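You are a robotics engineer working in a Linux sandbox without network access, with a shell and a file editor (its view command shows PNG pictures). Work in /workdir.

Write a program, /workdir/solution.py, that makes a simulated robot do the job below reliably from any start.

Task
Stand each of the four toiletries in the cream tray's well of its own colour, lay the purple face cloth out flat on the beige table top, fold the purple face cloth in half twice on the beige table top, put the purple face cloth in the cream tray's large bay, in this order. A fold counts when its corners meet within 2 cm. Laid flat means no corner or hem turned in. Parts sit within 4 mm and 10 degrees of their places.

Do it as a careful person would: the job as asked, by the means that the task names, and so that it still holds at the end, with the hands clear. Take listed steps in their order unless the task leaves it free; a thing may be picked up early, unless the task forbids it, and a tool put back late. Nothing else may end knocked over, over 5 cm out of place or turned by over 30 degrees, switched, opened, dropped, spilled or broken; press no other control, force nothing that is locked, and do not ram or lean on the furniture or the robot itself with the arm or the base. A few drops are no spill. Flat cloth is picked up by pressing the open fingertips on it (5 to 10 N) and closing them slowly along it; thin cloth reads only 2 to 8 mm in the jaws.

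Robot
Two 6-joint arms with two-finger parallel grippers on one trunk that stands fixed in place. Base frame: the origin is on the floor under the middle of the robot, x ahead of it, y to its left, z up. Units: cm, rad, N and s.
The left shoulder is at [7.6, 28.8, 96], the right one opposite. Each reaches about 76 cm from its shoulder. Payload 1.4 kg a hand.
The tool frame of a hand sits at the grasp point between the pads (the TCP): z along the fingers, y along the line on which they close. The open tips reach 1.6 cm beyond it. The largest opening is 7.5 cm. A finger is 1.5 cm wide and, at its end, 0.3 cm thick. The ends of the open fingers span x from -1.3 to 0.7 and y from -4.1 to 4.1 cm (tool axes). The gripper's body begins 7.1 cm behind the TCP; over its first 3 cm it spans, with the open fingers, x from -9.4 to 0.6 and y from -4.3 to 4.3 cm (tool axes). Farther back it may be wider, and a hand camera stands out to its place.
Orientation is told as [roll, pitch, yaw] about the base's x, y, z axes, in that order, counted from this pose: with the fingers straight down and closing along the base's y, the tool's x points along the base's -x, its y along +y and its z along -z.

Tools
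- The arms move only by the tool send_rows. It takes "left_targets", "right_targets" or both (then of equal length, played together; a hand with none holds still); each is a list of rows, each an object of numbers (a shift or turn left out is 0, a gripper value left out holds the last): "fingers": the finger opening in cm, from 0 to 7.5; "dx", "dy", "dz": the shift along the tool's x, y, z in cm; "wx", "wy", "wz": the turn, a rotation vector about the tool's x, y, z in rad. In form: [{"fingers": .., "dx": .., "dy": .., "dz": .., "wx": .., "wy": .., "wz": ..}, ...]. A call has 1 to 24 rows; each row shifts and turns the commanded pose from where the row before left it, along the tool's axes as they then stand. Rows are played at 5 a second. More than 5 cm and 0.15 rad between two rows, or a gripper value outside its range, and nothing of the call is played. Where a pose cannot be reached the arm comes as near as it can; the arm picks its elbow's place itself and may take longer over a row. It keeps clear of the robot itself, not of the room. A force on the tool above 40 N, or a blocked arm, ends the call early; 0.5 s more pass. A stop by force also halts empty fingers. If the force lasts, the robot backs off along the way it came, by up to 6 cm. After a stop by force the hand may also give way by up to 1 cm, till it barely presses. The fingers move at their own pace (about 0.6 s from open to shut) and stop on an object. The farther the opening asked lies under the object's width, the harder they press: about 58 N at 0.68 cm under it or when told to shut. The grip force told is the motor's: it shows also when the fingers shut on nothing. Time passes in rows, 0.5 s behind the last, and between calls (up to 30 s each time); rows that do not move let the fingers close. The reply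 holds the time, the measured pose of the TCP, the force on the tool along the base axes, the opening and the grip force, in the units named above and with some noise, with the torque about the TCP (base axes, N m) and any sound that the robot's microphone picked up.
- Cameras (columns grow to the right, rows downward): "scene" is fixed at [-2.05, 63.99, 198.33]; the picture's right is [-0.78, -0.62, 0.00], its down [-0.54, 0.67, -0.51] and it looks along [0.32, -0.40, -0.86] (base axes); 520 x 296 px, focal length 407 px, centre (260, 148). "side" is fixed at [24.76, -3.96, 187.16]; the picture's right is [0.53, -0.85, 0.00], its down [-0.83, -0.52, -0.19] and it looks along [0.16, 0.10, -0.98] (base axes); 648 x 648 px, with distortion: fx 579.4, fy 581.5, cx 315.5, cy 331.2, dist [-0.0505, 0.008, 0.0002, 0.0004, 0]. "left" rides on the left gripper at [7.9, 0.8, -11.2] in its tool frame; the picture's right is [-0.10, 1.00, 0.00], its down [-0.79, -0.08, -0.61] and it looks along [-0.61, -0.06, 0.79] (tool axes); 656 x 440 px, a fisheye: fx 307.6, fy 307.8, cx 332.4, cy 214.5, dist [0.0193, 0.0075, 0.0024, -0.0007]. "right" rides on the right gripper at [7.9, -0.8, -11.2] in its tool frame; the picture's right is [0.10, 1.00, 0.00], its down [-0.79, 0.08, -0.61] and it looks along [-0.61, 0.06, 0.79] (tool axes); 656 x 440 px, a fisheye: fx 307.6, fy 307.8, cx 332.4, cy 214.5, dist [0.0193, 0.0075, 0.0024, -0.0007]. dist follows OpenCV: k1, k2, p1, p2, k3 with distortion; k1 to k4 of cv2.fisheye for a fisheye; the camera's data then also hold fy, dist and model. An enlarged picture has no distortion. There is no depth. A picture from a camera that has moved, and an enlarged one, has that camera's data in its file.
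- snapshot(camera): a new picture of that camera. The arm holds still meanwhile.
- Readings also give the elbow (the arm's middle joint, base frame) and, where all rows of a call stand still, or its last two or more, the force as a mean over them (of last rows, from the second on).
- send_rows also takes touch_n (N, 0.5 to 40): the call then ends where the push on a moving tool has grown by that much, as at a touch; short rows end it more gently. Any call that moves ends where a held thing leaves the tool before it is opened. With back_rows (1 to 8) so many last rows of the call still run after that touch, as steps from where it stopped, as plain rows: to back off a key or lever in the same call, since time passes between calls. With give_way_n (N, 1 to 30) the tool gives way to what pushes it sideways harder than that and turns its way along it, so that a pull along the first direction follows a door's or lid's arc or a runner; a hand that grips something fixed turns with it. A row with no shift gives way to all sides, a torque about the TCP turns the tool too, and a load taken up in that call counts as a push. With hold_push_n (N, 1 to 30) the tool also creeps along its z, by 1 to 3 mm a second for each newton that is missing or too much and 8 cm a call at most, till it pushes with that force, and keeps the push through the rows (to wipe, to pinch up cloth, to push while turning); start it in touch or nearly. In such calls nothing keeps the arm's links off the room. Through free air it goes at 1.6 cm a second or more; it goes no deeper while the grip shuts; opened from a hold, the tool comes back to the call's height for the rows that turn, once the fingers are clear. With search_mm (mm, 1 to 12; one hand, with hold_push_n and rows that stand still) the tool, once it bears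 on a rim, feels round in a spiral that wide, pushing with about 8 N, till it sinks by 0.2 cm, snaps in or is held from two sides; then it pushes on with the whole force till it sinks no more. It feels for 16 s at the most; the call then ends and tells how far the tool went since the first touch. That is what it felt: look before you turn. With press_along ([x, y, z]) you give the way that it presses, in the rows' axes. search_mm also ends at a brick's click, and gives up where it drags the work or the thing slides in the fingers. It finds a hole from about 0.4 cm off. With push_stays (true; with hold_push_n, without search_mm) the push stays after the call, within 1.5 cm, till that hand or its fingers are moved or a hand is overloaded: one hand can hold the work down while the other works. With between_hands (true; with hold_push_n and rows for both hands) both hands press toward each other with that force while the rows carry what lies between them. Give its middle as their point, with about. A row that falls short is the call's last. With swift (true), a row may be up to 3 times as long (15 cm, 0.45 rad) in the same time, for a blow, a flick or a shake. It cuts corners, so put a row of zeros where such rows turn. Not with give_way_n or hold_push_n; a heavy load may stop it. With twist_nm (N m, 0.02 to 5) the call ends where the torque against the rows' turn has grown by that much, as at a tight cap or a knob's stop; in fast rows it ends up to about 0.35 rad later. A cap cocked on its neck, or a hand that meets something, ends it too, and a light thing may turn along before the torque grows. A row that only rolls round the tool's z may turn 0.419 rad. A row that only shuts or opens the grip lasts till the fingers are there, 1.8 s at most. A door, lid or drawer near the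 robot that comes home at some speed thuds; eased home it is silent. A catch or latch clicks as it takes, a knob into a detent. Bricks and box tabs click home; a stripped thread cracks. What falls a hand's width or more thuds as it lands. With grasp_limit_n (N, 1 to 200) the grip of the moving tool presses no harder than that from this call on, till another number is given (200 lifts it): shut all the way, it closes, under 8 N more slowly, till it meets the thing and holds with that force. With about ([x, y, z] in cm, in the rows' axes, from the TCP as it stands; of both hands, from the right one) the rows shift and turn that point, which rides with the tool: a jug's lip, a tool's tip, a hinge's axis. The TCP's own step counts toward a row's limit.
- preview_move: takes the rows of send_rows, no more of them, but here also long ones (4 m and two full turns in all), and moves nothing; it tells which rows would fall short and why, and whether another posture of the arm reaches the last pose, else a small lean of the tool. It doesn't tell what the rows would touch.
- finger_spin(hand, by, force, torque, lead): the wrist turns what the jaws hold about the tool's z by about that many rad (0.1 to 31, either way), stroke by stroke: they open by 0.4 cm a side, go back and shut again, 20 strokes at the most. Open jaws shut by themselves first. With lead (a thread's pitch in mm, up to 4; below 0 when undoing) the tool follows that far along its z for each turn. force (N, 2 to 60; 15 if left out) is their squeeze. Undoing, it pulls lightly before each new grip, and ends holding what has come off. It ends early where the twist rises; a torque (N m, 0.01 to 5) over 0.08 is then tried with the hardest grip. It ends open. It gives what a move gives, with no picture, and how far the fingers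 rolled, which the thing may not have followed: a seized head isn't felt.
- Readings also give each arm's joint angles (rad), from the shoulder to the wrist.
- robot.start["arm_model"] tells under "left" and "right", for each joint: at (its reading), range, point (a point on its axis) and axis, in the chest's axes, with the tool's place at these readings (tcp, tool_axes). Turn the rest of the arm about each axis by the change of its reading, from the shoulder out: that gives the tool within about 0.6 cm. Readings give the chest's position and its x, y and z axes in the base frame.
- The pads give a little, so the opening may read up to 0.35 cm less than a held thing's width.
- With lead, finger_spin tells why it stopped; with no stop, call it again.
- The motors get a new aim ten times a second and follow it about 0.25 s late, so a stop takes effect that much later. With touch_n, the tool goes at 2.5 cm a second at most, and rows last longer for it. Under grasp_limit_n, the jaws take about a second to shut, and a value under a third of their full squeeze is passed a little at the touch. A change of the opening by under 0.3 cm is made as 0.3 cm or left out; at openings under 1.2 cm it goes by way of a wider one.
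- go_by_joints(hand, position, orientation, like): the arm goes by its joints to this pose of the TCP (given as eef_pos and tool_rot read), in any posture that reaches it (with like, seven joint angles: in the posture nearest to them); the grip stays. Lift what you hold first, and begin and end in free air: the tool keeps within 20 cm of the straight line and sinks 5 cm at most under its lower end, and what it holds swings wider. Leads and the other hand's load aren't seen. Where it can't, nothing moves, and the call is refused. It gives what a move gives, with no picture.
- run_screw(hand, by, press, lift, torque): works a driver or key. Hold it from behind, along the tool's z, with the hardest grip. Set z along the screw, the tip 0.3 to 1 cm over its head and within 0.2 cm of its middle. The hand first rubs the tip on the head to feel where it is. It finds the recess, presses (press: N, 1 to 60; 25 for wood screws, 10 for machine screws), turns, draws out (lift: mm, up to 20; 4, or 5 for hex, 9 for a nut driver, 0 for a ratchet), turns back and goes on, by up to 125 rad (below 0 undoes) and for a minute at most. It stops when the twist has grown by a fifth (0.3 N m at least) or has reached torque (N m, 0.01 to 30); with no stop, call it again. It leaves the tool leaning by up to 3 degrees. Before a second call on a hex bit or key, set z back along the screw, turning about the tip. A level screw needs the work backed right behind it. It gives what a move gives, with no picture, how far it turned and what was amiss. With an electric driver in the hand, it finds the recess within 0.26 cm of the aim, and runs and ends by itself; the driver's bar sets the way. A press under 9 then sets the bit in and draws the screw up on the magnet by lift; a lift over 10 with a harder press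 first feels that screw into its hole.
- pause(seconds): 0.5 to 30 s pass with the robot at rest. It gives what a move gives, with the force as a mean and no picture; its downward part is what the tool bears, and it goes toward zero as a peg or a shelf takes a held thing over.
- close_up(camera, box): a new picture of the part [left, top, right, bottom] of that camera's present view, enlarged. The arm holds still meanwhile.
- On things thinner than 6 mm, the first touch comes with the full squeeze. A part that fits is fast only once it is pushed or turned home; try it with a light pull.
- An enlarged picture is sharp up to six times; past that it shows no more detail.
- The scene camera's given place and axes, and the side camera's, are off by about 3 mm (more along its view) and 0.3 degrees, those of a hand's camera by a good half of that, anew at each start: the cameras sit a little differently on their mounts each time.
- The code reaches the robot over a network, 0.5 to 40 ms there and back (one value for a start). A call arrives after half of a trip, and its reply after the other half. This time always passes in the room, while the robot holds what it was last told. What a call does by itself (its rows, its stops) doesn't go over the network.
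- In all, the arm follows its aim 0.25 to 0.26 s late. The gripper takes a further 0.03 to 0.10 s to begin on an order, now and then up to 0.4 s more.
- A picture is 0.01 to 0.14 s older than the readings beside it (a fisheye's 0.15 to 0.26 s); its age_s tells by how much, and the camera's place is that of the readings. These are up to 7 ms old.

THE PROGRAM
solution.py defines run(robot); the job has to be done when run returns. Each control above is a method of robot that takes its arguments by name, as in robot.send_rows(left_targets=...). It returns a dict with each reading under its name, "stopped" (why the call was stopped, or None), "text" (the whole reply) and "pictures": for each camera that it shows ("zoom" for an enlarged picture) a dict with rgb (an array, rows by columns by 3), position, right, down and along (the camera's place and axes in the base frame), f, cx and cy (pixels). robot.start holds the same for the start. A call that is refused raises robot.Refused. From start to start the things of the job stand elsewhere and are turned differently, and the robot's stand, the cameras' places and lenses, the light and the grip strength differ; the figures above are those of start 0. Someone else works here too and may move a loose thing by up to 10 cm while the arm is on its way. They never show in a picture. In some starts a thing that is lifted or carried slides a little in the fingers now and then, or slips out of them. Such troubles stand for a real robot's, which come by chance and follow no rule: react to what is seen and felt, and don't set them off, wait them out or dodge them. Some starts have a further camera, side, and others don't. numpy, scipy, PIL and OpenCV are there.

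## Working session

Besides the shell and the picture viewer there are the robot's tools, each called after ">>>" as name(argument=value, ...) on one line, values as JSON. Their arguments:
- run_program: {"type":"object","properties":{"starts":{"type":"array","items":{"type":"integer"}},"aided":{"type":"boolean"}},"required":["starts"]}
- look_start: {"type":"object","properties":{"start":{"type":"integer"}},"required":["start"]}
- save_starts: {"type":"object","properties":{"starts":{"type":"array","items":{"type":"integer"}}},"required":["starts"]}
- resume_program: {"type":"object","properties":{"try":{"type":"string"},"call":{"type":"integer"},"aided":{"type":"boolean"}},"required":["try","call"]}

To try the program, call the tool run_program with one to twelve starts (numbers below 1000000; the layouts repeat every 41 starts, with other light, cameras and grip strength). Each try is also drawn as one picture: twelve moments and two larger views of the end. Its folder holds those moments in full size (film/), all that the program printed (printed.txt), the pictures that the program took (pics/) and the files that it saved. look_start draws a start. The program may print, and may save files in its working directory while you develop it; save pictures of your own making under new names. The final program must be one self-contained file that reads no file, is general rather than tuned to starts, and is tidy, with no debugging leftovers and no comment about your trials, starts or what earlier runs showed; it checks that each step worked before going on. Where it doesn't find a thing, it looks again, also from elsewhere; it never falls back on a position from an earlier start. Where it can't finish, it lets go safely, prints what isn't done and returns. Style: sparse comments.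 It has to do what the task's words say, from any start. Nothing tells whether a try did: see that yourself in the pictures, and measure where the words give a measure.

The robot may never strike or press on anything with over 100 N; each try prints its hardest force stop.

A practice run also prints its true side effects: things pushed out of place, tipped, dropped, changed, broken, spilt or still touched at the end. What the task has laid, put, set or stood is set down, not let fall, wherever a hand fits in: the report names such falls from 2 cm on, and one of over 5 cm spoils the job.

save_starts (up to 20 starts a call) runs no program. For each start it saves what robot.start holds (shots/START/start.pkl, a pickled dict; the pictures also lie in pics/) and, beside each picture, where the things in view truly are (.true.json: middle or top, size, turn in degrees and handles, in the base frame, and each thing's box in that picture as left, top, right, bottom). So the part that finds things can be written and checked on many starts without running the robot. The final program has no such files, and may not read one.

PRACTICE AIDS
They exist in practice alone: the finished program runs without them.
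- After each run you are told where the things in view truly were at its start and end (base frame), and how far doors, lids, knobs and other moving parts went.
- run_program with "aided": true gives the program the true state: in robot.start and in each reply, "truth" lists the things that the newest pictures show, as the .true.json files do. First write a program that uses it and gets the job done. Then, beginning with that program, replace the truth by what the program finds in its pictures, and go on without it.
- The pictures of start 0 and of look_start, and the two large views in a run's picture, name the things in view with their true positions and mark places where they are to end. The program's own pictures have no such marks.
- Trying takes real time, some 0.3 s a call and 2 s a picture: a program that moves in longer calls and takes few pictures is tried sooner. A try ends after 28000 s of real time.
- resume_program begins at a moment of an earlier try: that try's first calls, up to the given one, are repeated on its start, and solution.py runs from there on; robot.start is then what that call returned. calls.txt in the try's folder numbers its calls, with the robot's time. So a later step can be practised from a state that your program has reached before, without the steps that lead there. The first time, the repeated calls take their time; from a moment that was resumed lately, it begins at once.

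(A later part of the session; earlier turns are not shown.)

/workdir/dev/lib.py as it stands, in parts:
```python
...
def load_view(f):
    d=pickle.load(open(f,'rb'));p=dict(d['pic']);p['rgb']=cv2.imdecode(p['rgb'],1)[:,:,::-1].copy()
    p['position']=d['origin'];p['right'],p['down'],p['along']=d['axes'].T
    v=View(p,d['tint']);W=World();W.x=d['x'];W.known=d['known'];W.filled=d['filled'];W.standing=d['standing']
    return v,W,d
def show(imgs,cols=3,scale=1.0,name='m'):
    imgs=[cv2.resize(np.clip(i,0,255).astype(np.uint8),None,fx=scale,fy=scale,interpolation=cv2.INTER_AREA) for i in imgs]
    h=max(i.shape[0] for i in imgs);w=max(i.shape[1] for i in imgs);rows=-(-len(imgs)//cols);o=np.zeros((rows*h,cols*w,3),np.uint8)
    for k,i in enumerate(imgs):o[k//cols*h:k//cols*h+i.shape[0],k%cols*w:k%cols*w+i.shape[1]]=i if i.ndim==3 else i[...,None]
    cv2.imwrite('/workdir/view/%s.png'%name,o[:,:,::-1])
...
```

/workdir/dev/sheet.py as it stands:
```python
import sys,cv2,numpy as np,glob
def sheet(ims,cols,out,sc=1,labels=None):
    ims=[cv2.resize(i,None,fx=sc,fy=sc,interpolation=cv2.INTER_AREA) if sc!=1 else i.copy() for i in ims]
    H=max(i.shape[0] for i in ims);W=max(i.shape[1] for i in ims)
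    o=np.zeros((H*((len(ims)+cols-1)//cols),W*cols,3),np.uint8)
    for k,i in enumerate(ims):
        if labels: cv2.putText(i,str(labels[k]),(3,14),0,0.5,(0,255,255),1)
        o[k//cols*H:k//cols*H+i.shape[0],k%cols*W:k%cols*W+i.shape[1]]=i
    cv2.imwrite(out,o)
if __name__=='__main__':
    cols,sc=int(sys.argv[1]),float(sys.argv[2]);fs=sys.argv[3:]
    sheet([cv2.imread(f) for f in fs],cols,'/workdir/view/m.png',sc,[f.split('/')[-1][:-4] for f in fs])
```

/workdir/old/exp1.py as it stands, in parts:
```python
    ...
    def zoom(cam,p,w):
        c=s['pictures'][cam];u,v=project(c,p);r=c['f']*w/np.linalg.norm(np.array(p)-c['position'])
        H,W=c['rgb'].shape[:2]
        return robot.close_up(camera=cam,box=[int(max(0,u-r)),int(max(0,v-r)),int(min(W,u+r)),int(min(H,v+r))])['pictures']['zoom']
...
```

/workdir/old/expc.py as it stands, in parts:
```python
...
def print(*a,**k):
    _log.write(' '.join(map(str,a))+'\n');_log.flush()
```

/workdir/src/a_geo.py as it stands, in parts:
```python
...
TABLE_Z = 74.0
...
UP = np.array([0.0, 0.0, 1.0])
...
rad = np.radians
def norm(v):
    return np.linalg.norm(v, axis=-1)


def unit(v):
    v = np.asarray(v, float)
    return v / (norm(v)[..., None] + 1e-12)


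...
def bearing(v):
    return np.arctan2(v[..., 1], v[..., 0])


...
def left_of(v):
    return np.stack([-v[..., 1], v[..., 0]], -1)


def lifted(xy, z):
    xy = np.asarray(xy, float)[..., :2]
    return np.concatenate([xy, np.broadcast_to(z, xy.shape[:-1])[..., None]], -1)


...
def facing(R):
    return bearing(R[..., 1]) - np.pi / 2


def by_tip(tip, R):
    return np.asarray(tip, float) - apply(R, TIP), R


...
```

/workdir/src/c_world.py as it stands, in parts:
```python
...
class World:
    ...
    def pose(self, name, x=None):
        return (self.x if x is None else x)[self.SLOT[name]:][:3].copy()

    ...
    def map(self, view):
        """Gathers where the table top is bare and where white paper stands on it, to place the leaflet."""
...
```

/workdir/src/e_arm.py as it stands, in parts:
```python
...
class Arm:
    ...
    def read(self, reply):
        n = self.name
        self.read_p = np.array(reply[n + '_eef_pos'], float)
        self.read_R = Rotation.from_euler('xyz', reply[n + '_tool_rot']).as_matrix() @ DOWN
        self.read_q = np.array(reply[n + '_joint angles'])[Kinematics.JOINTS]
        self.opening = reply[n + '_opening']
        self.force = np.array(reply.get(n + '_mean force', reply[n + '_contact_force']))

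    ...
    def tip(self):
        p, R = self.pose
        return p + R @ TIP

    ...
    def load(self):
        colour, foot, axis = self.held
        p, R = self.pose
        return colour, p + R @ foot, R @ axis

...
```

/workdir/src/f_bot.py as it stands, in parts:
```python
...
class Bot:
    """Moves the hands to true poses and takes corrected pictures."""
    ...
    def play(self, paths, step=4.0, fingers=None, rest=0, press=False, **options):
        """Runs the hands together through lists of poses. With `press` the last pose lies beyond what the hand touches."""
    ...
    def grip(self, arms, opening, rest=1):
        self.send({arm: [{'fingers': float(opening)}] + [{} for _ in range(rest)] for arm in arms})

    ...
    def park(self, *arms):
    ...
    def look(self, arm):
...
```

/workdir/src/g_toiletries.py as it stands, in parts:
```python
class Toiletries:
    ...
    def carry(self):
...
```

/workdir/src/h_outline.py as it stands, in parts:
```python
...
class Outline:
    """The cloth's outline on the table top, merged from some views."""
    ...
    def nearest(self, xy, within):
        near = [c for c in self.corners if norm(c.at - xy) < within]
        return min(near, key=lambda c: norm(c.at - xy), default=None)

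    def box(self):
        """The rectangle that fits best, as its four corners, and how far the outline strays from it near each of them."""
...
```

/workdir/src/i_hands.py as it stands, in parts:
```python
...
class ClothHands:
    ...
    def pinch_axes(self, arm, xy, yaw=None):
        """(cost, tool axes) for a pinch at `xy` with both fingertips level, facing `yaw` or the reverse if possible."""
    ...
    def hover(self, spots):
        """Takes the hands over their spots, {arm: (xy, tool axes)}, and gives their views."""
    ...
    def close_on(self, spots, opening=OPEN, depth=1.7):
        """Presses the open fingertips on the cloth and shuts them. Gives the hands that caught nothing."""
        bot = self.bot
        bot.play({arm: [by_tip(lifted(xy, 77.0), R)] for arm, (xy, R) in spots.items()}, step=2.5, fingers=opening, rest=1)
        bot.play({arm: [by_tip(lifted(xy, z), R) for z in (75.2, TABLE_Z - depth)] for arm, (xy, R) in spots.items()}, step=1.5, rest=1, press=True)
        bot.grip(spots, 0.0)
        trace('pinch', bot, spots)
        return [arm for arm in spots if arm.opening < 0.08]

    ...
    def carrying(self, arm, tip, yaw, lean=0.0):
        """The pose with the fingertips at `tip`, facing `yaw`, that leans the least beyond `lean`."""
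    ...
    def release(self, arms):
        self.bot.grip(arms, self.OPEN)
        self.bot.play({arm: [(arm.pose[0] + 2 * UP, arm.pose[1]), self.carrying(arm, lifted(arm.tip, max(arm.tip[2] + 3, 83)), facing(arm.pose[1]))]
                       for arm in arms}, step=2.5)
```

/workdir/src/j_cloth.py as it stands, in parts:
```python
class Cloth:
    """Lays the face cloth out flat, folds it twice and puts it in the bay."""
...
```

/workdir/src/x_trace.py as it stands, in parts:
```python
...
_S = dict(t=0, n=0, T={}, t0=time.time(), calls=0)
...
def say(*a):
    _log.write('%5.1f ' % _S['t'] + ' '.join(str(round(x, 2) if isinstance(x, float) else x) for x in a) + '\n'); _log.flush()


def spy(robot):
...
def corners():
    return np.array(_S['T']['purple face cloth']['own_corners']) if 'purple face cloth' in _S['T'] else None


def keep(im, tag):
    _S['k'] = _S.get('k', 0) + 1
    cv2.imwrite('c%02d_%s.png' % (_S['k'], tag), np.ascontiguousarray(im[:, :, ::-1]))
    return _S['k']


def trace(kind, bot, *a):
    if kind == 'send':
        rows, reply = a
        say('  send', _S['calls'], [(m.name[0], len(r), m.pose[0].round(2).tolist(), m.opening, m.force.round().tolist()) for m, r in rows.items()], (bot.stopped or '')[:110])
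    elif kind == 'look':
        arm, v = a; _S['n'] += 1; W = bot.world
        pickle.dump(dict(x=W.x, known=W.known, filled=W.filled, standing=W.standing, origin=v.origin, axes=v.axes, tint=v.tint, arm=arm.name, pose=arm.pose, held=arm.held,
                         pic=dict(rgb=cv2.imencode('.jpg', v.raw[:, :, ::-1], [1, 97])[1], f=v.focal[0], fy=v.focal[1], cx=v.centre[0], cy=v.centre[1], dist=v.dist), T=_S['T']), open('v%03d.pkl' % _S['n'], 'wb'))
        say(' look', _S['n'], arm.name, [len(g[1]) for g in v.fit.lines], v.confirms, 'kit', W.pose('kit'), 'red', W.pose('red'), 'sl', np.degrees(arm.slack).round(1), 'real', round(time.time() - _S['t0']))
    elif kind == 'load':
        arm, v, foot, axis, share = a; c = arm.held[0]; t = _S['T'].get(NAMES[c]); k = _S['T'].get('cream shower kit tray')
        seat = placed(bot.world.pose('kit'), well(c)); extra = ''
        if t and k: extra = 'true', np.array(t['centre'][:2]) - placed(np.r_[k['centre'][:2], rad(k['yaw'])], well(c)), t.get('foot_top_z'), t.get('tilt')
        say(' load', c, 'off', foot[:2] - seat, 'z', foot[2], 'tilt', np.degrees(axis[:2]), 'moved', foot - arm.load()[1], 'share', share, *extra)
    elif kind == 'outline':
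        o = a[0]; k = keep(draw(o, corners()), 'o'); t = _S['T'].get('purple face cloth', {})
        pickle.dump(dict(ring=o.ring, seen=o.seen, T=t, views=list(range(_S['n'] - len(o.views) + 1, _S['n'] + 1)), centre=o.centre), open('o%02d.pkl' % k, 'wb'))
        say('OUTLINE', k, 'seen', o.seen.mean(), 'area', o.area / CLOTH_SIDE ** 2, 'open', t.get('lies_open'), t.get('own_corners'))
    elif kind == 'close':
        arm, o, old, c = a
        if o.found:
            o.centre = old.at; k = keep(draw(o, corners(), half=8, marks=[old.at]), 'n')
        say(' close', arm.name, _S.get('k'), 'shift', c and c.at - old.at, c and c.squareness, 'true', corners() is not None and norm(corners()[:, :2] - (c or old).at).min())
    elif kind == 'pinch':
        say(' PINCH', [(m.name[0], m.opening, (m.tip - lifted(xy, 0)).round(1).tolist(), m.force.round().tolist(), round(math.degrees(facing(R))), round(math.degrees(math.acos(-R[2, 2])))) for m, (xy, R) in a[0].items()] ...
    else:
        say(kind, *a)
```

```bash
cd /workdir; python3 dev/sheet.py 6 0.75 $(ls runs/017_start6/c*_o.png runs/017_start36/c*_o.png runs/017_start12/c*_o.png runs/017_start28/c*_o.png); ls runs/017_start{6,36,12,28}/c*_o.png | tr '\n' ' '
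```

```text
runs/017_start12/c01_o.png runs/017_start12/c03_o.png runs/017_start12/c04_o.png runs/017_start12/c07_o.png runs/017_start12/c10_o.png runs/017_start12/c13_o.png runs/017_start12/c16_o.png runs/017_start28/c01_o.png runs/017_start28/c03_o.png runs/017_start28/c04_o.png runs/017_start28/c05_o.png runs/017_start28/c07_o.png runs/017_start28/c10_o.png runs/017_start36/c01_o.png runs/017_start36/c03_o.png runs/017_start36/c06_o.png runs/017_start6/c01_o.png runs/017_start6/c03_o.png runs/017_start6/c06_o.png 
```

View /workdir/view/m.png

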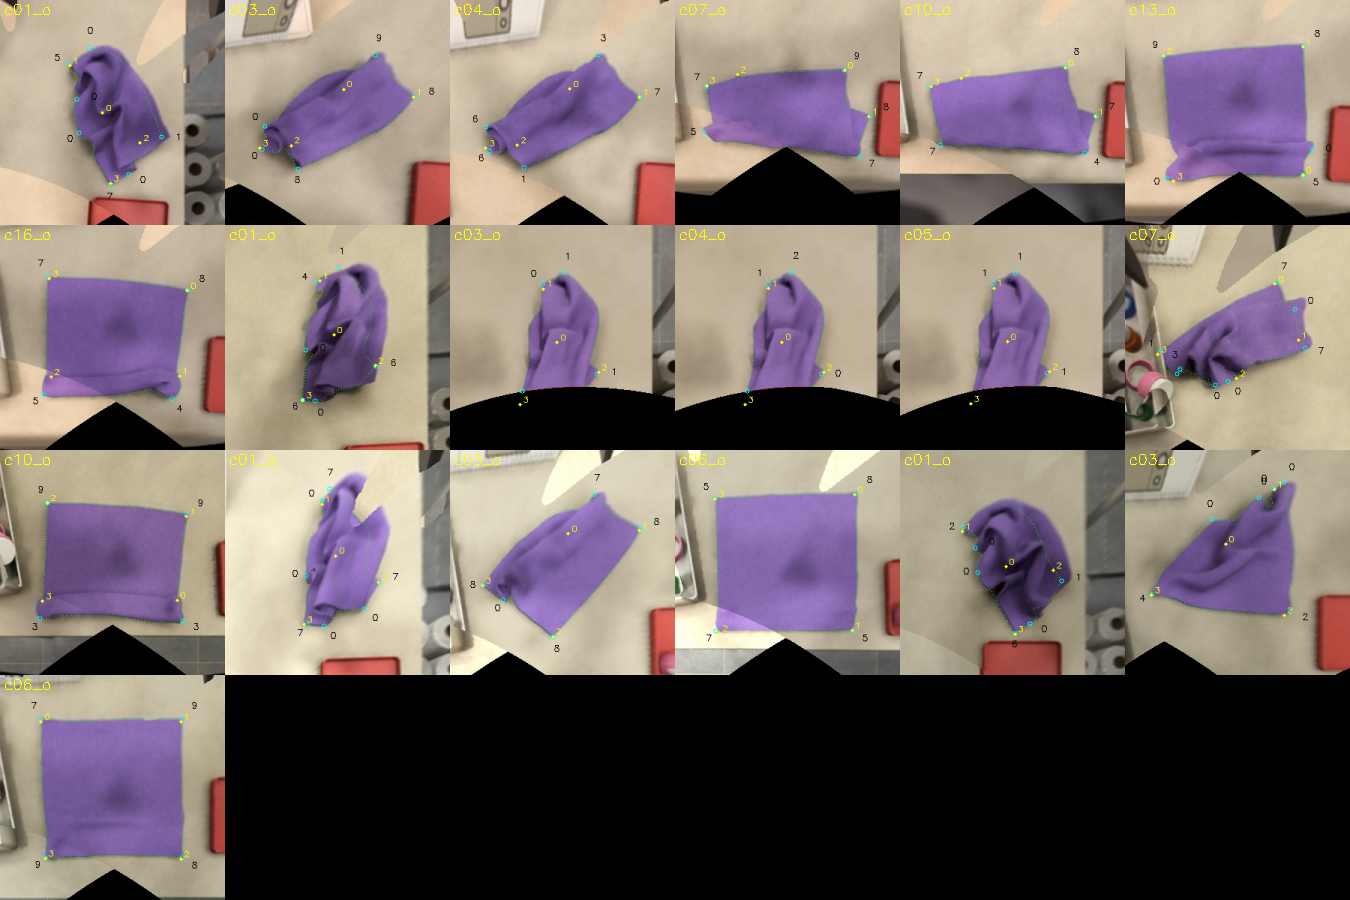

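```bash
cd /workdir; tail -3 runs/017_start6/calls.txt; ls runs/017_start6/v*.pkl | tail -2; cat mk.sh; python3 - <<'E'
import pickle,glob
d=pickle.load(open(sorted(glob.glob('/workdir/runs/017_start6/v*.pkl'))[-1],'rb'))
print(d['T']['purple face cloth']); print(d['T']['cream shower kit tray']); print(d['x'][24:], d['standing'])
s=pickle.load(open('/workdir/shots/6/start.pkl','rb')); print(s['pictures'].keys()); print(s['arm_model']['left']['range'])
p=s['pictures']['scene']; print({k:v for k,v in p.items() if k!='rgb'})
E
sed -i 's/math.acos(-R\[2, 2\])/math.acos(min(1, -R[2, 2]))/' src/x_trace.py
```

```text
177 276.6 s snapshot
178 276.9 s snapshot
179 280.8 s send_rows
runs/017_start6/v043.pkl
runs/017_start6/v044.pkl
#!/bin/bash
cd /workdir; cat src/[a-w]_*.py src/x_trace.py "$@" > solution.py; python3 -m py_compile solution.py && wc -l solution.py
{'name': 'purple face cloth', 'centre': [42.8, 0.3, 74.3], 'corners': [[57.4, -14.4, 74.4], [57.3, 15.4, 74.7], [28.2, 14.5, 74.4], [28.1, -14.4, 74.6]], 'top_z': 75.2, 'own_corners': [[57.3, 15.4, 74.7], [57.4, -14.4, 74.4], [28.1, -14.4, 74.6], [28.2, 14.5, 74.4]], 'lies_open': 0.97}
{'name': 'cream shower kit tray', 'centre': [43.0, 37.5, 75.7], 'size': [29.0, 32.0, 3.5], 'yaw': -79.0, 'tilt': 0, 'foot_top_z': [74.0, 77.5]}
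[ 5.95810512e+01  1.79121879e+01  7.31331940e-05  4.30360192e+01
  3.74963975e+01  4.89993991e+00  3.68773546e+01 -2.86577767e+01
 -3.53183625e-03] {'pink': array([41.13428469, 26.9692692 , 74.4       ]), 'green': array([33.57806388, 25.69399908, 74.4       ]), 'orange': array([48.51590298, 28.46160715, 74.4       ]), 'blue': array([56.02191731, 29.83638036, 74.4       ])}
dict_keys(['scene', 'right', 'left', 'side'])
[[-2.58309, 3.01942], [-1.53589, 2.05949], [0.0, 0.0], [0.03491, 3.05433], [-1.53589, 1.53589], [0.03491, 3.10669], [-2.05949, 2.05949]]
{'position': array([ 91.9 ,  56.16, 160.8 ]), 'right': array([-0.6266,  0.7794,  0.    ]), 'down': array([ 0.5876,  0.4724, -0.657 ]), 'along': array([-0.512 , -0.4116, -0.7539]), 'f': 308.1, 'cx': 260.0, 'cy': 148.0, 'age_s': 0.023}
```

```bash
cd /workdir; cat >> src/x_trace.py <<'E'


def film(robot, centre, half=22, tag='f', cam=None):
    cam = cam or ('side' if _S.get('side', True) else 'scene')
    if cam not in _S:
        try:
            _S[cam] = robot.snapshot(camera=cam)['pictures'][cam]
        except robot.Refused:
            _S['side'] = False
            return film(robot, centre, half, tag)
    p = _S[cam]
    d = lifted(centre, 77) - p['position']; z = d @ p['along']
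    u, v, s = p['cx'] + p['f'] * (d @ p['right']) / z, p['cy'] + p['f'] * (d @ p['down']) / z, p['f'] * half / z
    h, w = p['rgb'].shape[:2]
    im = robot.close_up(camera=cam, box=[int(max(u - s, 0)), int(max(v - s, 0)), int(min(u + s, w)), int(min(v + s, h))])['pictures']['zoom']['rgb']
    k = keep(cv2.resize(im, None, fx=400 / max(im.shape), fy=400 / max(im.shape), interpolation=cv2.INTER_AREA), tag)
    say('FILM', k, {a: b for a, b in _S['T'].get('purple face cloth', {}).items() if a not in ('name', 'corners')})


def revive(robot, run):
    import glob
    spy(robot)
    bot = Bot(robot); W = bot.world
    d = pickle.load(open(sorted(glob.glob('/workdir/runs/%s/v*.pkl' % run))[-1], 'rb'))
    W.x, W.known, W.filled, W.standing = d['x'], d['known'], d['filled'], d['standing']
    W.cov = np.diag(np.square(([0.002] * 6 + [0.002] * 3 + [0.1] * 3) * 2 + [0.1, 0.1, 0.001] + [0.1, 0.1, 0.005] * 2))
    return bot
E
cat > src/y_fold.py <<'E'


def run(robot):
    bot = revive(robot, '017_start6')
    cloth = Cloth(bot, np.array([43., 0])); hands = cloth.hands
    L, Rr = bot.arms
    try:
        o = cloth.look()
        C, _ = o.box()
        far = sorted(sorted(C, key=lambda c: -c[0])[:2], key=lambda c: -c[1]); near = sorted(sorted(C, key=lambda c: c[0])[:2], key=lambda c: -c[1])
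        u = unit(far[0] + far[1] - near[0] - near[1]); v = left_of(u)
        # inset along, inset across, facing, turn
        P = {L: (1.15, 1.15, -45, 0), Rr: (1.2, 1.8, 0, 0)}
        spots, ends = {}, {}
        for arm, f, n, s in ((L, far[0], near[0], 1), (Rr, far[1], near[1], -1)):
            a, b, yaw, _ = P[arm]
            xy = f - a * u - s * b * v
            spots[arm] = xy, hands.pinch_axes(arm, xy, rad(yaw))[1]
            ends[arm] = n + a * u - s * b * v
        views = hands.hover(spots)
        for arm, f in zip(bot.arms, far):
            c = Outline([views[arm]], f, 16).nearest(f, 3)
            say('shift', c.at - f)
            spots[arm] = spots[arm][0] + c.at - f, spots[arm][1]
        say('empty', hands.close_on(spots))
        film(robot, [43, 0])
        starts = {arm: arm.tip[:2] for arm in bot.arms}
        def at(t, z):
            return {arm: hands.carrying(arm, lifted(starts[arm] + (ends[arm] - starts[arm]) * t, z), facing(spots[arm][1]) + t * rad(P[arm][3])) for arm in bot.arms}
        def go(*stops):
            stops = [at(*s) for s in stops]
            hands.carry({arm: [s[arm] for s in stops] for arm in bot.arms}, step=2.5, rest=1)
        go((0.05, 77), (0.2, 81), (0.4, 84.5), (0.55, 85))
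        film(robot, [43, 0])
        go((0.7, 83), (0.85, 79.5), (0.95, 77.3), (1.0, 76))
        film(robot, [36, 0], 18)
        say('tips', [(a.tip, ends[a]) for a in bot.arms])
        for a in bot.arms: keep(bot.look(a).raw[:300, 100:560], 'h')
        bot.grip(bot.arms, 3.5, rest=2)
        film(robot, [36, 0], 18)
        for a in bot.arms: keep(bot.look(a).raw[:300, 100:560], 'h')
        hands.release(bot.arms)
        cloth.centre = np.array([38., 0])
        o = cloth.look()
        film(robot, [36, 0], 18)
        say(o.box())
    except Exception:
        print(traceback.format_exc()[-600:])
E
./mk.sh src/y_fold.py
```

```text
1677 solution.py
```

>>> resume_program(try="017_start6", call=176, aided=true)

```text
start 6: the program ran to its end; ended at 306 s after 27 calls; force stops 0; side effects: none; picture: runs/018_start6/film.png
truly, at the start (base frame, cm): cream shower kit tray middle [43.0, 37.5, 75.7], turned -79.0 degrees; shower gel bottle middle [40.8, -32.5, 79.8], turned -90.0 degrees; shampoo bottle middle [40.9, -24.5, 79.3], turned -90.0 degrees; hand cream jar middle [32.9, -24.4, 76.9], turned -90.0 degrees; deodorant stick middle [32.8, -32.4, 78.1], turned -90.0 degrees; purple face cloth middle [61.6, -26.5, 75.9], its own corners [[61.2, -25.7, 74.2], [68.8, -16.4, 74.3], [60.4, -35.8, 74.3], [46.8, -27.6, 74.4]], 36% lying open; beige table top top [59.5, 18.0, 74.0], turned -90.0 degrees; cream tray's large bay top [42.2, 41.7, 74.4], turned -79.0 degrees; glass cleaner trigger middle [39.4, -58.6, 108.2], turned to -0.0 degrees (shut 0.0, open 20.0); glass cleaner spray middle [42.8, -59.0, 99.0], turned -6.0 degrees; descaler trigger middle [40.1, -69.2, 108.2], turned to -0.0 degrees (shut 0.0, open 20.0);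 descaler spray middle [43.4, -68.5, 99.0], turned 13.0 degrees; sanitiser trigger middle [52.4, -57.8, 108.2], turned to -0.0 degrees (shut 0.0, open 20.0); sanitiser spray middle [55.8, -58.1, 99.0], turned -5.0 degrees; red toiletry tray middle [36.9, -28.5, 74.6], turned -90.0 degrees; degreaser trigger middle [53.0, -67.6, 108.2], turned to -0.0 degrees (shut 0.0, open 20.0)
truly, at the end (base frame, cm): cream shower kit tray middle [43.0, 37.5, 75.7], turned -79.0 degrees; shower gel bottle middle [56.1, 29.8, 79.8], turned 5.0 degrees; shampoo bottle middle [48.6, 28.3, 79.3], turned -50.0 degrees; hand cream jar middle [41.1, 27.0, 76.9], turned -107.0 degrees; deodorant stick middle [33.7, 25.4, 78.1], turned 8.0 degrees; purple face cloth middle [33.6, -0.3, 74.6], its own corners [[27.3, 14.5, 74.3], [22.1, -12.5, 74.4], [27.1, -14.6, 74.5], [29.9, 15.1, 74.3]], 54% lying open; beige table top top [59.5, 18.0, 74.0], turned -90.0 degrees; cream tray's large bay top [42.2, 41.7, 74.4], turned -79.0 degrees; red toiletry tray middle [36.9, -28.5, 74.6], turned -90.0 degrees
truly, parts that move: glass cleaner trigger turns from 0 (shut) to 20 (open) degrees: -0 at the start, -0 to -0 on the way, -0 at the end; descaler trigger turns from 0 (shut) to 20 (open) degrees: -0 at the start, -0 to -0 on the way, -0 at the end; sanitiser trigger turns from 0 (shut) to 20 (open) degrees: -0 at the start, -0 to -0 on the way, -0 at the end; degreaser trigger turns from 0 (shut) to 20 (open) degrees: -0 at the start, -0 to -0 on the way, -0 at the end; bathroom cleaner trigger turns from 0 (shut) to 20 (open) degrees: -0 at the start, -0 to -0 on the way, -0 at the end
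```

```bash
cd /workdir; grep -vE " send | look " runs/018_start6/log.txt | cut -c1-260; python3 dev/sheet.py 4 0.85 runs/018_start6/c*_[fh].png
```

```text
278.0 OUTLINE 1 seen 1.0 area 1.0 open 0.97 [[57.3, 15.4, 74.7], [57.4, -14.4, 74.4], [28.1, -14.4, 74.6], [28.2, 14.5, 74.4]]
282.8 shift [ 0.03 -0.18]
282.8 shift [-0.25  0.02]
292.2  PINCH [('l', 0.23, [1.0, -0.8, 74.4], [0.0, -0.0, 6.0], -45, 20), ('r', 0.47, [1.5, 0.6, 74.4], [-3.0, -1.0, 6.0], 0, 20)]
292.2 empty []
292.2 FILM 2 {'centre': [44.5, 0.4, 74.3], 'top_z': 75.3, 'own_corners': [[57.2, 13.5, 74.6], [58.3, -13.3, 74.3], [30.1, -14.6, 74.5], [29.9, 15.3, 74.4]], 'lies_open': 0.97}
295.1 FILM 3 {'centre': [39.1, 0.1, 77.3], 'top_z': 85.7, 'own_corners': [[42.0, 13.5, 84.6], [42.8, -13.2, 83.5], [29.3, -14.5, 74.6], [30.0, 15.3, 74.4]], 'lies_open': 0.52}
297.6 FILM 4 {'centre': [34.0, -0.4, 74.8], 'top_z': 76.9, 'own_corners': [[29.7, 13.3, 76.1], [30.5, -13.5, 75.4], [27.0, -14.5, 74.4], [29.8, 15.1, 74.4]], 'lies_open': 0.44}
297.6 tips [(array([29.83, 12.93, 75.93]), array([29.69, 13.23])), (array([ 30.13, -12.33,  75.77]), array([ 30.02, -12.76]))]
299.9 FILM 7 {'centre': [33.9, -0.3, 74.8], 'top_z': 77.3, 'own_corners': [[29.3, 13.6, 77.2], [31.2, -13.6, 75.6], [27.1, -14.5, 74.4], [29.9, 15.1, 74.4]], 'lies_open': 0.47}
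305.1 OUTLINE 10 seen 1.0 area 0.54 open 0.54 [[27.3, 14.5, 74.3], [22.1, -12.5, 74.4], [27.1, -14.6, 74.5], [29.9, 15.1, 74.3]]
305.1 FILM 11 {'centre': [33.6, -0.3, 74.6], 'top_z': 75.8, 'own_corners': [[27.3, 14.5, 74.3], [22.1, -12.5, 74.4], [27.1, -14.6, 74.5], [29.9, 15.1, 74.3]], 'lies_open': 0.54}
305.1 (array([[ 28.29,  15.02],
       [ 23.68, -13.42],
       [ 39.09, -16.23],
       [ 44.11,  13.36]]), array([0.62, 0.15, 0.45, 0.68]))
```

View /workdir/view/m.png

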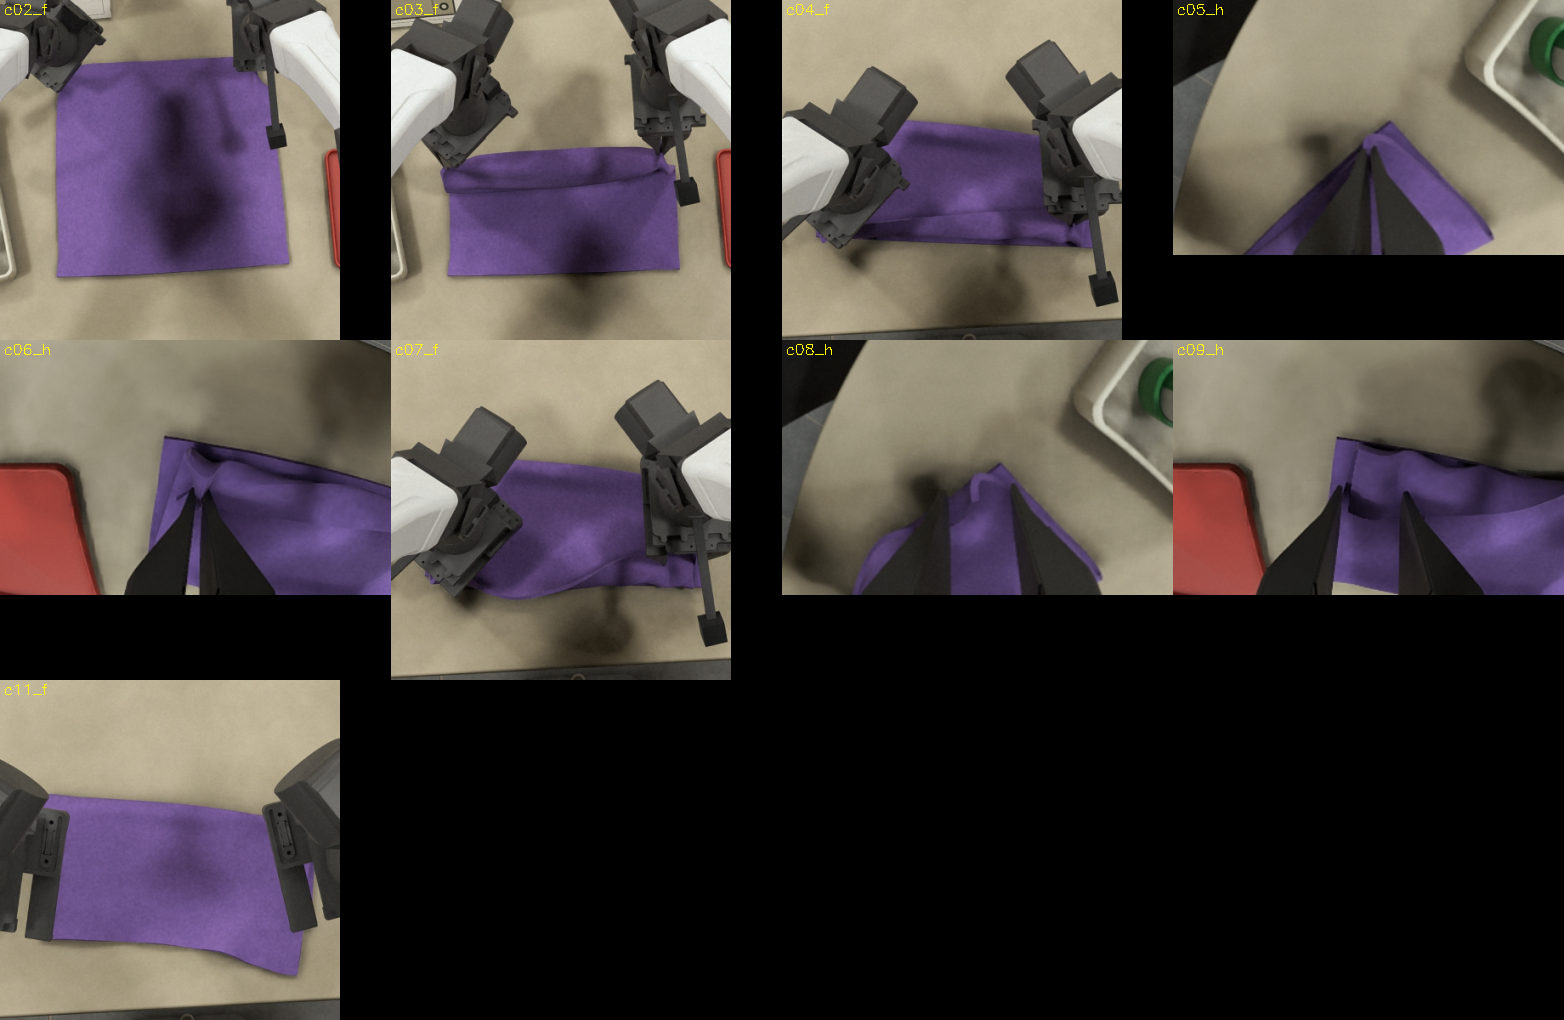

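```bash
cd /workdir; python3 - <<'E'
import re
s=open('src/i_hands.py').read()
old=s[s.index("        bot.play({arm: [by_tip(lifted(xy, z), R) for z in (75.2"):s.index("        bot.grip(spots, 0.0)")]
new='''        # The soft arm yields outward under the push, so it is aimed a little nearer to its base.
        yielding = {arm: 0.022 * depth * (norm(xy - arm.kin.base) - 20) * unit(xy - arm.kin.base) for arm, (xy, _) in spots.items()}
        bot.play({arm: [by_tip(lifted(xy, 75.2), R), by_tip(lifted(xy, 74.3), R), by_tip(lifted(xy - yielding[arm], TABLE_Z - depth), R)]
                  for arm, (xy, R) in spots.items()}, step=1.5, rest=1, press=True)
'''
open('src/i_hands.py','w').write(s.replace(old,new))
E
cat > src/y_fold.py <<'E'


def arc(cloth, ends, turns, *stops):
    hands = cloth.hands
    def at(t, z):
        return {arm: hands.carrying(arm, lifted(cloth.starts[arm][0] + (ends[arm] - cloth.starts[arm][0]) * t, z), cloth.starts[arm][1] + t * turns.get(arm, 0)) for arm in ends}
    stops = [at(*s) for s in stops]
    hands.carry({arm: [s[arm] for s in stops] for arm in ends}, step=2.5, rest=1)


def fold1(robot, cloth):
    bot, hands = cloth.bot, cloth.hands
    L, Rr = bot.arms
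    o = cloth.look()
    C, _ = o.box()
    far = sorted(sorted(C, key=lambda c: -c[0])[:2], key=lambda c: -c[1]); near = sorted(sorted(C, key=lambda c: c[0])[:2], key=lambda c: -c[1])
    u = unit(far[0] + far[1] - near[0] - near[1]); v = left_of(u)
    spots, ends = {}, {}
    for arm, f, n, s in ((L, far[0], near[0], 1), (Rr, far[1], near[1], -1)):
        xy = f - 1.15 * u - s * 1.15 * v
        spots[arm] = xy, hands.pinch_axes(arm, xy, -s * rad(45))[1]
        ends[arm] = n + 2.5 * u - s * 1.3 * v
    views = hands.hover(spots)
    for arm, f in zip(bot.arms, far):
        c = Outline([views[arm]], f, 16).nearest(f, 3)
        spots[arm] = spots[arm][0] + c.at - f, spots[arm][1]
    say('empty', hands.close_on(spots))
    say(corners())
    cloth.starts = {arm: (arm.tip[:2], facing(arm.pose[1])) for arm in bot.arms}
    arc(cloth, ends, {}, (0.05, 77), (0.2, 81), (0.4, 84.5), (0.55, 85), (0.7, 83), (0.85, 79.5))
    for a in bot.arms: keep(bot.look(a).raw[::2, ::2], 'h')
    arc(cloth, ends, {}, (0.95, 77.3), (1.0, 76))
    say('tips', [(a.tip, ends[a]) for a in bot.arms], corners())
    for a in bot.arms: keep(bot.look(a).raw[::2, ::2], 'h')
    hands.release(bot.arms)
    cloth.centre = np.array([38., 0])


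def fold2(robot, cloth, inset, yaw, opening, stops, back):
    bot, hands = cloth.bot, cloth.hands
    L, Rr = bot.arms
    o = cloth.look()
    C, _ = o.box()
    say('box', C)
    right = np.mean(sorted(C, key=lambda c: c[1])[:2], 0); left = np.mean(sorted(C, key=lambda c: c[1])[2:], 0)
    v = unit(left - right)
    xy = right + inset * v
    bot.park(L)
    spots = {Rr: (xy, hands.pinch_axes(Rr, xy, bearing(v) - np.pi / 2 + yaw)[1])}
    hands.hover(spots)
    say('empty', hands.close_on(spots, opening))
    film(robot, [36, 0], 20)
    cloth.starts = {Rr: (Rr.tip[:2], facing(Rr.pose[1]))}
    ends = {Rr: left - back * v}
    for part in stops:
        arc(cloth, ends, {}, *part)
        film(robot, [36, 0], 20)
        keep(bot.look(Rr).raw[::2, ::2], 'h')
    say('tips', Rr.tip, ends[Rr])
    hands.release([Rr])
    cloth.centre = np.array([36., 7])
    o = cloth.look()
    film(robot, [36, 7], 14)
    say(o.box())


def run(robot):
    bot = revive(robot, '017_start6')
    cloth = Cloth(bot, np.array([43., 0]))
    try:
        fold1(robot, cloth)
        say('FOLDED', _S['calls'])
        fold2(robot, cloth, 1.2, 0, 3.5, [[(0.05, 77), (0.2, 80), (0.4, 82), (0.55, 82)], [(0.7, 81), (0.85, 78.5)], [(0.95, 77.3), (1, 76.5)]], 2.5)
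    except Exception:
        print(traceback.format_exc()[-600:])
E
./mk.sh src/y_fold.py; cat > dev/last.sh <<'E'
#!/bin/bash
cd /workdir; d=$(ls -d runs/0*_start* | tail -1); echo $d; grep -vE " send | look " $d/log.txt | cut -c1-${2:-230}; python3 dev/sheet.py ${1:-5} 0.75 $d/c*_[fho].png
E
chmod +x dev/last.sh
```

```text
1707 solution.py
```

>>> resume_program(try="017_start6", call=176, aided=true)

```text
start 6: the program ran to its end; ended at 329 s after 43 calls; force stops 0; side effects: none; picture: runs/019_start6/film.png
truly, at the start (base frame, cm): cream shower kit tray middle [43.0, 37.5, 75.7], turned -79.0 degrees; shower gel bottle middle [40.8, -32.5, 79.8], turned -90.0 degrees; shampoo bottle middle [40.9, -24.5, 79.3], turned -90.0 degrees; hand cream jar middle [32.9, -24.4, 76.9], turned -90.0 degrees; deodorant stick middle [32.8, -32.4, 78.1], turned -90.0 degrees; purple face cloth middle [61.6, -26.5, 75.9], its own corners [[61.2, -25.7, 74.2], [68.8, -16.4, 74.3], [60.4, -35.8, 74.3], [46.8, -27.6, 74.4]], 36% lying open; beige table top top [59.5, 18.0, 74.0], turned -90.0 degrees; cream tray's large bay top [42.2, 41.7, 74.4], turned -79.0 degrees; glass cleaner trigger middle [39.4, -58.6, 108.2], turned to -0.0 degrees (shut 0.0, open 20.0); glass cleaner spray middle [42.8, -59.0, 99.0], turned -6.0 degrees; descaler trigger middle [40.1, -69.2, 108.2], turned to -0.0 degrees (shut 0.0, open 20.0); descaler spray middle [43.4, -68.5, 99.0], turned 13.0 degrees; sanitiser trigger middle [52.4, -57.8, 108.2], turned to -0.0 degrees (shut 0.0, open 20.0); sanitiser spray middle [55.8, -58.1, 99.0], turned -5.0 degrees; red toiletry tray middle [36.9, -28.5, 74.6], turned -90.0 degrees; degreaser trigger middle [53.0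, -67.6, 108.2], turned to -0.0 degrees (shut 0.0, open 20.0)
truly, at the end (base frame, cm): cream shower kit tray middle [43.0, 37.5, 75.7], turned -79.0 degrees; shower gel bottle middle [56.1, 29.8, 79.8], turned 5.0 degrees; shampoo bottle middle [48.6, 28.3, 79.3], turned -50.0 degrees; hand cream jar middle [41.1, 27.0, 76.9], turned -107.0 degrees; deodorant stick middle [33.7, 25.4, 78.1], turned 8.0 degrees; purple face cloth middle [35.3, 8.7, 75.2], its own corners [[29.2, 16.5, 75.0], [30.3, 17.2, 75.2], [29.9, 14.5, 76.7], [28.8, 17.4, 74.5]], 27% lying open; beige table top top [59.5, 18.0, 74.0], turned -90.0 degrees; cream tray's large bay top [42.2, 41.7, 74.4], turned -79.0 degrees; red toiletry tray middle [36.9, -28.5, 74.6], turned -90.0 degrees
truly, parts that move: glass cleaner trigger turns from 0 (shut) to 20 (open) degrees: -0 at the start, -0 to -0 on the way, -0 at the end; descaler trigger turns from 0 (shut) to 20 (open) degrees: -0 at the start, -0 to -0 on the way, -0 at the end; sanitiser trigger turns from 0 (shut) to 20 (open) degrees: -0 at the start, -0 to -0 on the way, -0 at the end; degreaser trigger turns from 0 (shut) to 20 (open) degrees: -0 at the start, -0 to -0 on the way, -0 at the end
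```

```bash
cd /workdir; dev/last.sh
```

```text
runs/019_start6
277.9 OUTLINE 1 seen 1.0 area 1.0 open 0.97 [[57.3, 15.4, 74.7], [57.4, -14.4, 74.4], [28.1, -14.4, 74.6], [28.2, 14.5, 74.4]]
287.3  PINCH [('l', 0.23, [-0.1, -0.6, 74.4], [-1.0, -0.0, 7.0], -45, 20), ('r', 0.34, [-0.0, 0.8, 74.5], [-0.0, 1.0, 6.0], 45, 20)]
287.3 empty []
287.3 [[ 56.2  13.6  74.6]
 [ 56.5 -12.6  74.3]
 [ 28.6 -14.6  74.6]
 [ 28.8  15.1  74.4]]
293.1 tips [(array([31.12, 12.92, 75.87]), array([31.03, 13.05])), (array([ 31.55, -13.17,  76.07]), array([ 31.29, -13.27]))] [[ 31.1  13.2  75.9]
 [ 31.5 -13.3  75.5]
 [ 27.2 -14.3  74.8]
 [ 28.3  15.   74.5]]
301.0 FOLDED 17
303.6 OUTLINE 6 seen 1.0 area 0.53 open 0.52 [[28.9, 14.2, 75.4], [28.4, -14.1, 76.0], [27.2, -14.4, 74.6], [28.4, 15.1, 74.5]]
303.6 box [[ 28.54  14.5 ]
 [ 27.56 -14.37]
 [ 42.68 -15.17]
 [ 44.08  14.65]]
314.8  PINCH [('r', 0.47, [0.2, 1.3, 74.3], [2.0, 1.0, 12.0], -2, 0)]
314.8 empty []
314.8 FILM 7 {'centre': [35.4, 0.0, 74.7], 'top_z': 76.5, 'own_corners': [[28.9, 14.2, 75.4], [30.1, -14.6, 76.5], [28.7, -12.3, 74.3], [28.4, 15.1, 74.5]], 'lies_open': 0.49}
317.7 FILM 8 {'centre': [35.4, 3.4, 76.4], 'top_z': 83.5, 'own_corners': [[29.0, 14.2, 75.4], [30.6, -1.6, 83.4], [29.9, -0.6, 80.4], [28.4, 15.1, 74.5]], 'lies_open': 0.33}
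319.7 FILM 10 {'centre': [35.5, 6.1, 75.6], 'top_z': 80.4, 'own_corners': [[28.9, 14.2, 75.4], [30.8, 5.5, 80.0], [30.1, 6.3, 77.4], [28.4, 15.1, 74.5]], 'lies_open': 0.28}
321.5 FILM 12 {'centre': [35.2, 8.5, 75.3], 'top_z': 79.1, 'own_corners': [[29.2, 16.5, 75.4], [31.9, 9.4, 78.9], [30.9, 9.8, 77.6], [28.7, 17.4, 74.5]], 'lies_open': 0.27}
321.5 tips [36.21 11.76 76.55] [36.21 12.07]
328.2 OUTLINE 14 seen 1.0 area 0.28 open 0.27 [[29.2, 16.5, 75.0], [30.3, 17.2, 75.2], [29.9, 14.5, 76.7], [28.8, 17.4, 74.5]]
328.2 FILM 15 {'centre': [35.3, 8.7, 75.2], 'top_z': 78.5, 'own_corners': [[29.2, 16.5, 75.0], [30.3, 17.2, 75.2], [29.9, 14.5, 76.7], [28.8, 17.4, 74.5]], 'lies_open': 0.27}
328.2 (array([[28.77, 17.09],
       [27.08,  2.09],
       [42.2 ,  0.6 ],
       [45.82, 15.26]]), array([0.23, 0.4 , 0.51, 2.02]))
```

View /workdir/view/m.png

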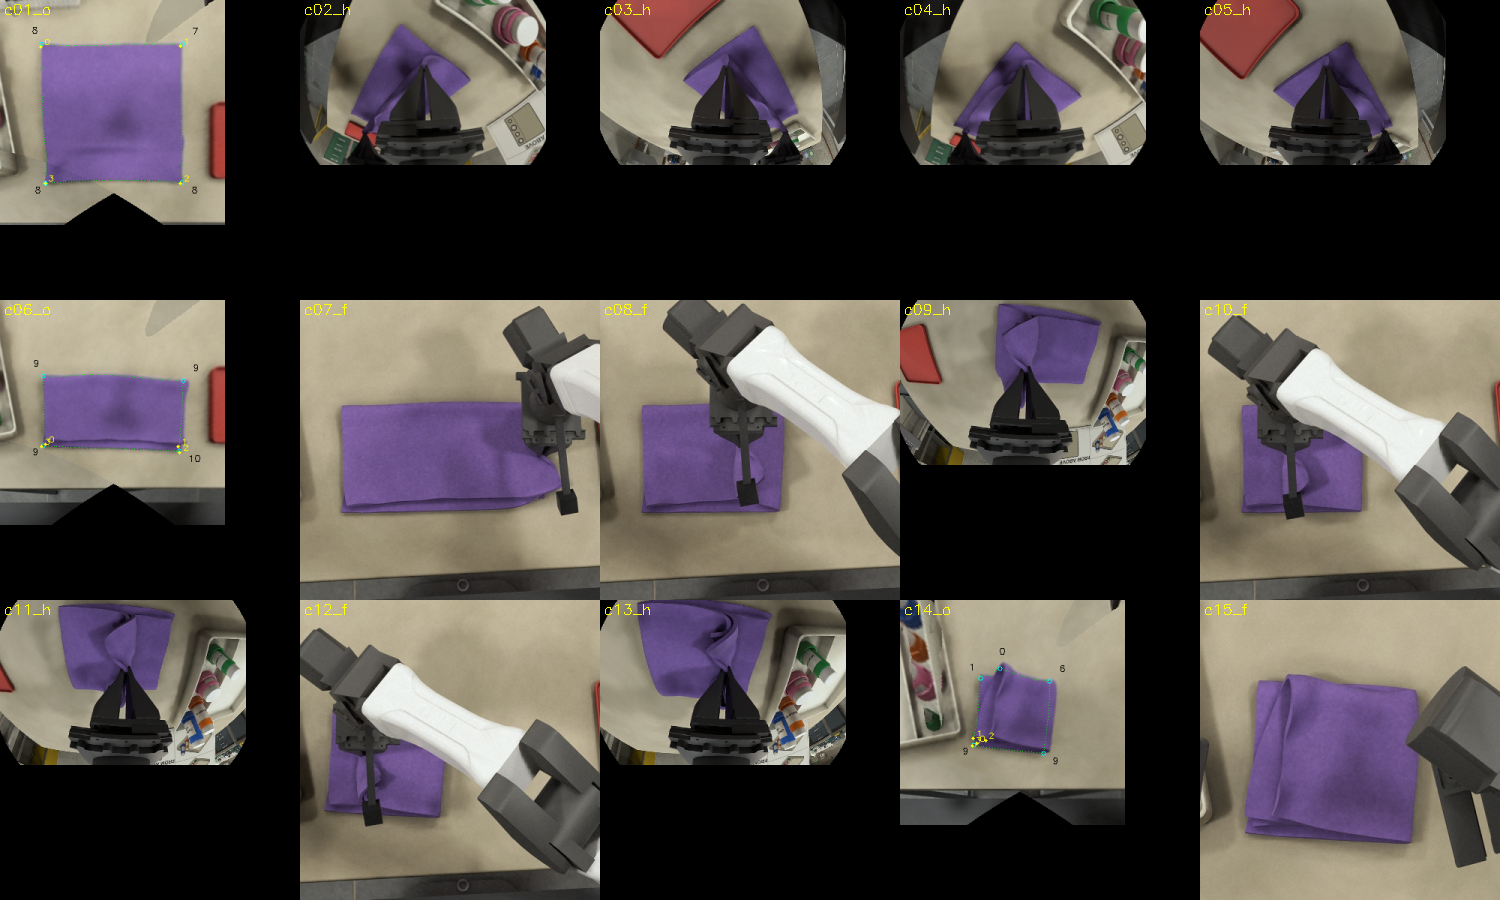

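```bash
cd /workdir; cat > dev/zoom.py <<'E'
exec(open('/workdir/dev/lib.py').read())
# zoom.py RUN x y half n n n : rectified perspective crops of views about a table point
run,x,y,half=sys.argv[1],*map(float,sys.argv[2:5]);I=[]
for n in sys.argv[5:]:
    v,W,d=load_view('runs/%s/v%03d.pkl'%(run,int(n)));c=np.array([x,y,75]);a=unit(c-v.origin);r=unit(np.cross(a,UP));dn=np.cross(a,r)
    g=np.linspace(-half,half,440);P=c+g[None,:,None]*r+g[:,None,None]*dn
    I.append(np.nan_to_num(v.at(v.raw,P))*1.3)
show(I,3,1)
E
grep -E " look " runs/019_start6/log.txt | cut -c1-30 | tail -8 | tr '\n' ';'; python3 dev/zoom.py 019_start6 35 8 12 14 15 16 17
```

```text
303.6  look 9 left [42, 33] {';303.6  look 10 right [47, 15] ;310.4  look 11 right [42] {'re;317.7  look 12 right [37] {'re;319.7  look 13 right [] {'kit';321.5  look 14 right [] set() ;328.2  look 15 left [49, 44, 1;328.2  look 16 right [43, 27, ;Traceback (most recent call last):
  File "/workdir/dev/zoom.py", line 5, in <module>
    v,W,d=load_view('runs/%s/v%03d.pkl'%(run,int(n)));c=np.array([x,y,75]);a=unit(c-v.origin);r=unit(np.cross(a,UP));dn=np.cross(a,r)
          ~~~~~~~~~^^^^^^^^^^^^^^^^^^^^^^^^^^^^^^^^^^
  File "<string>", line 9, in load_view
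FileNotFoundError: [Errno 2] No such file or directory: 'runs/019_start6/v017.pkl'
```

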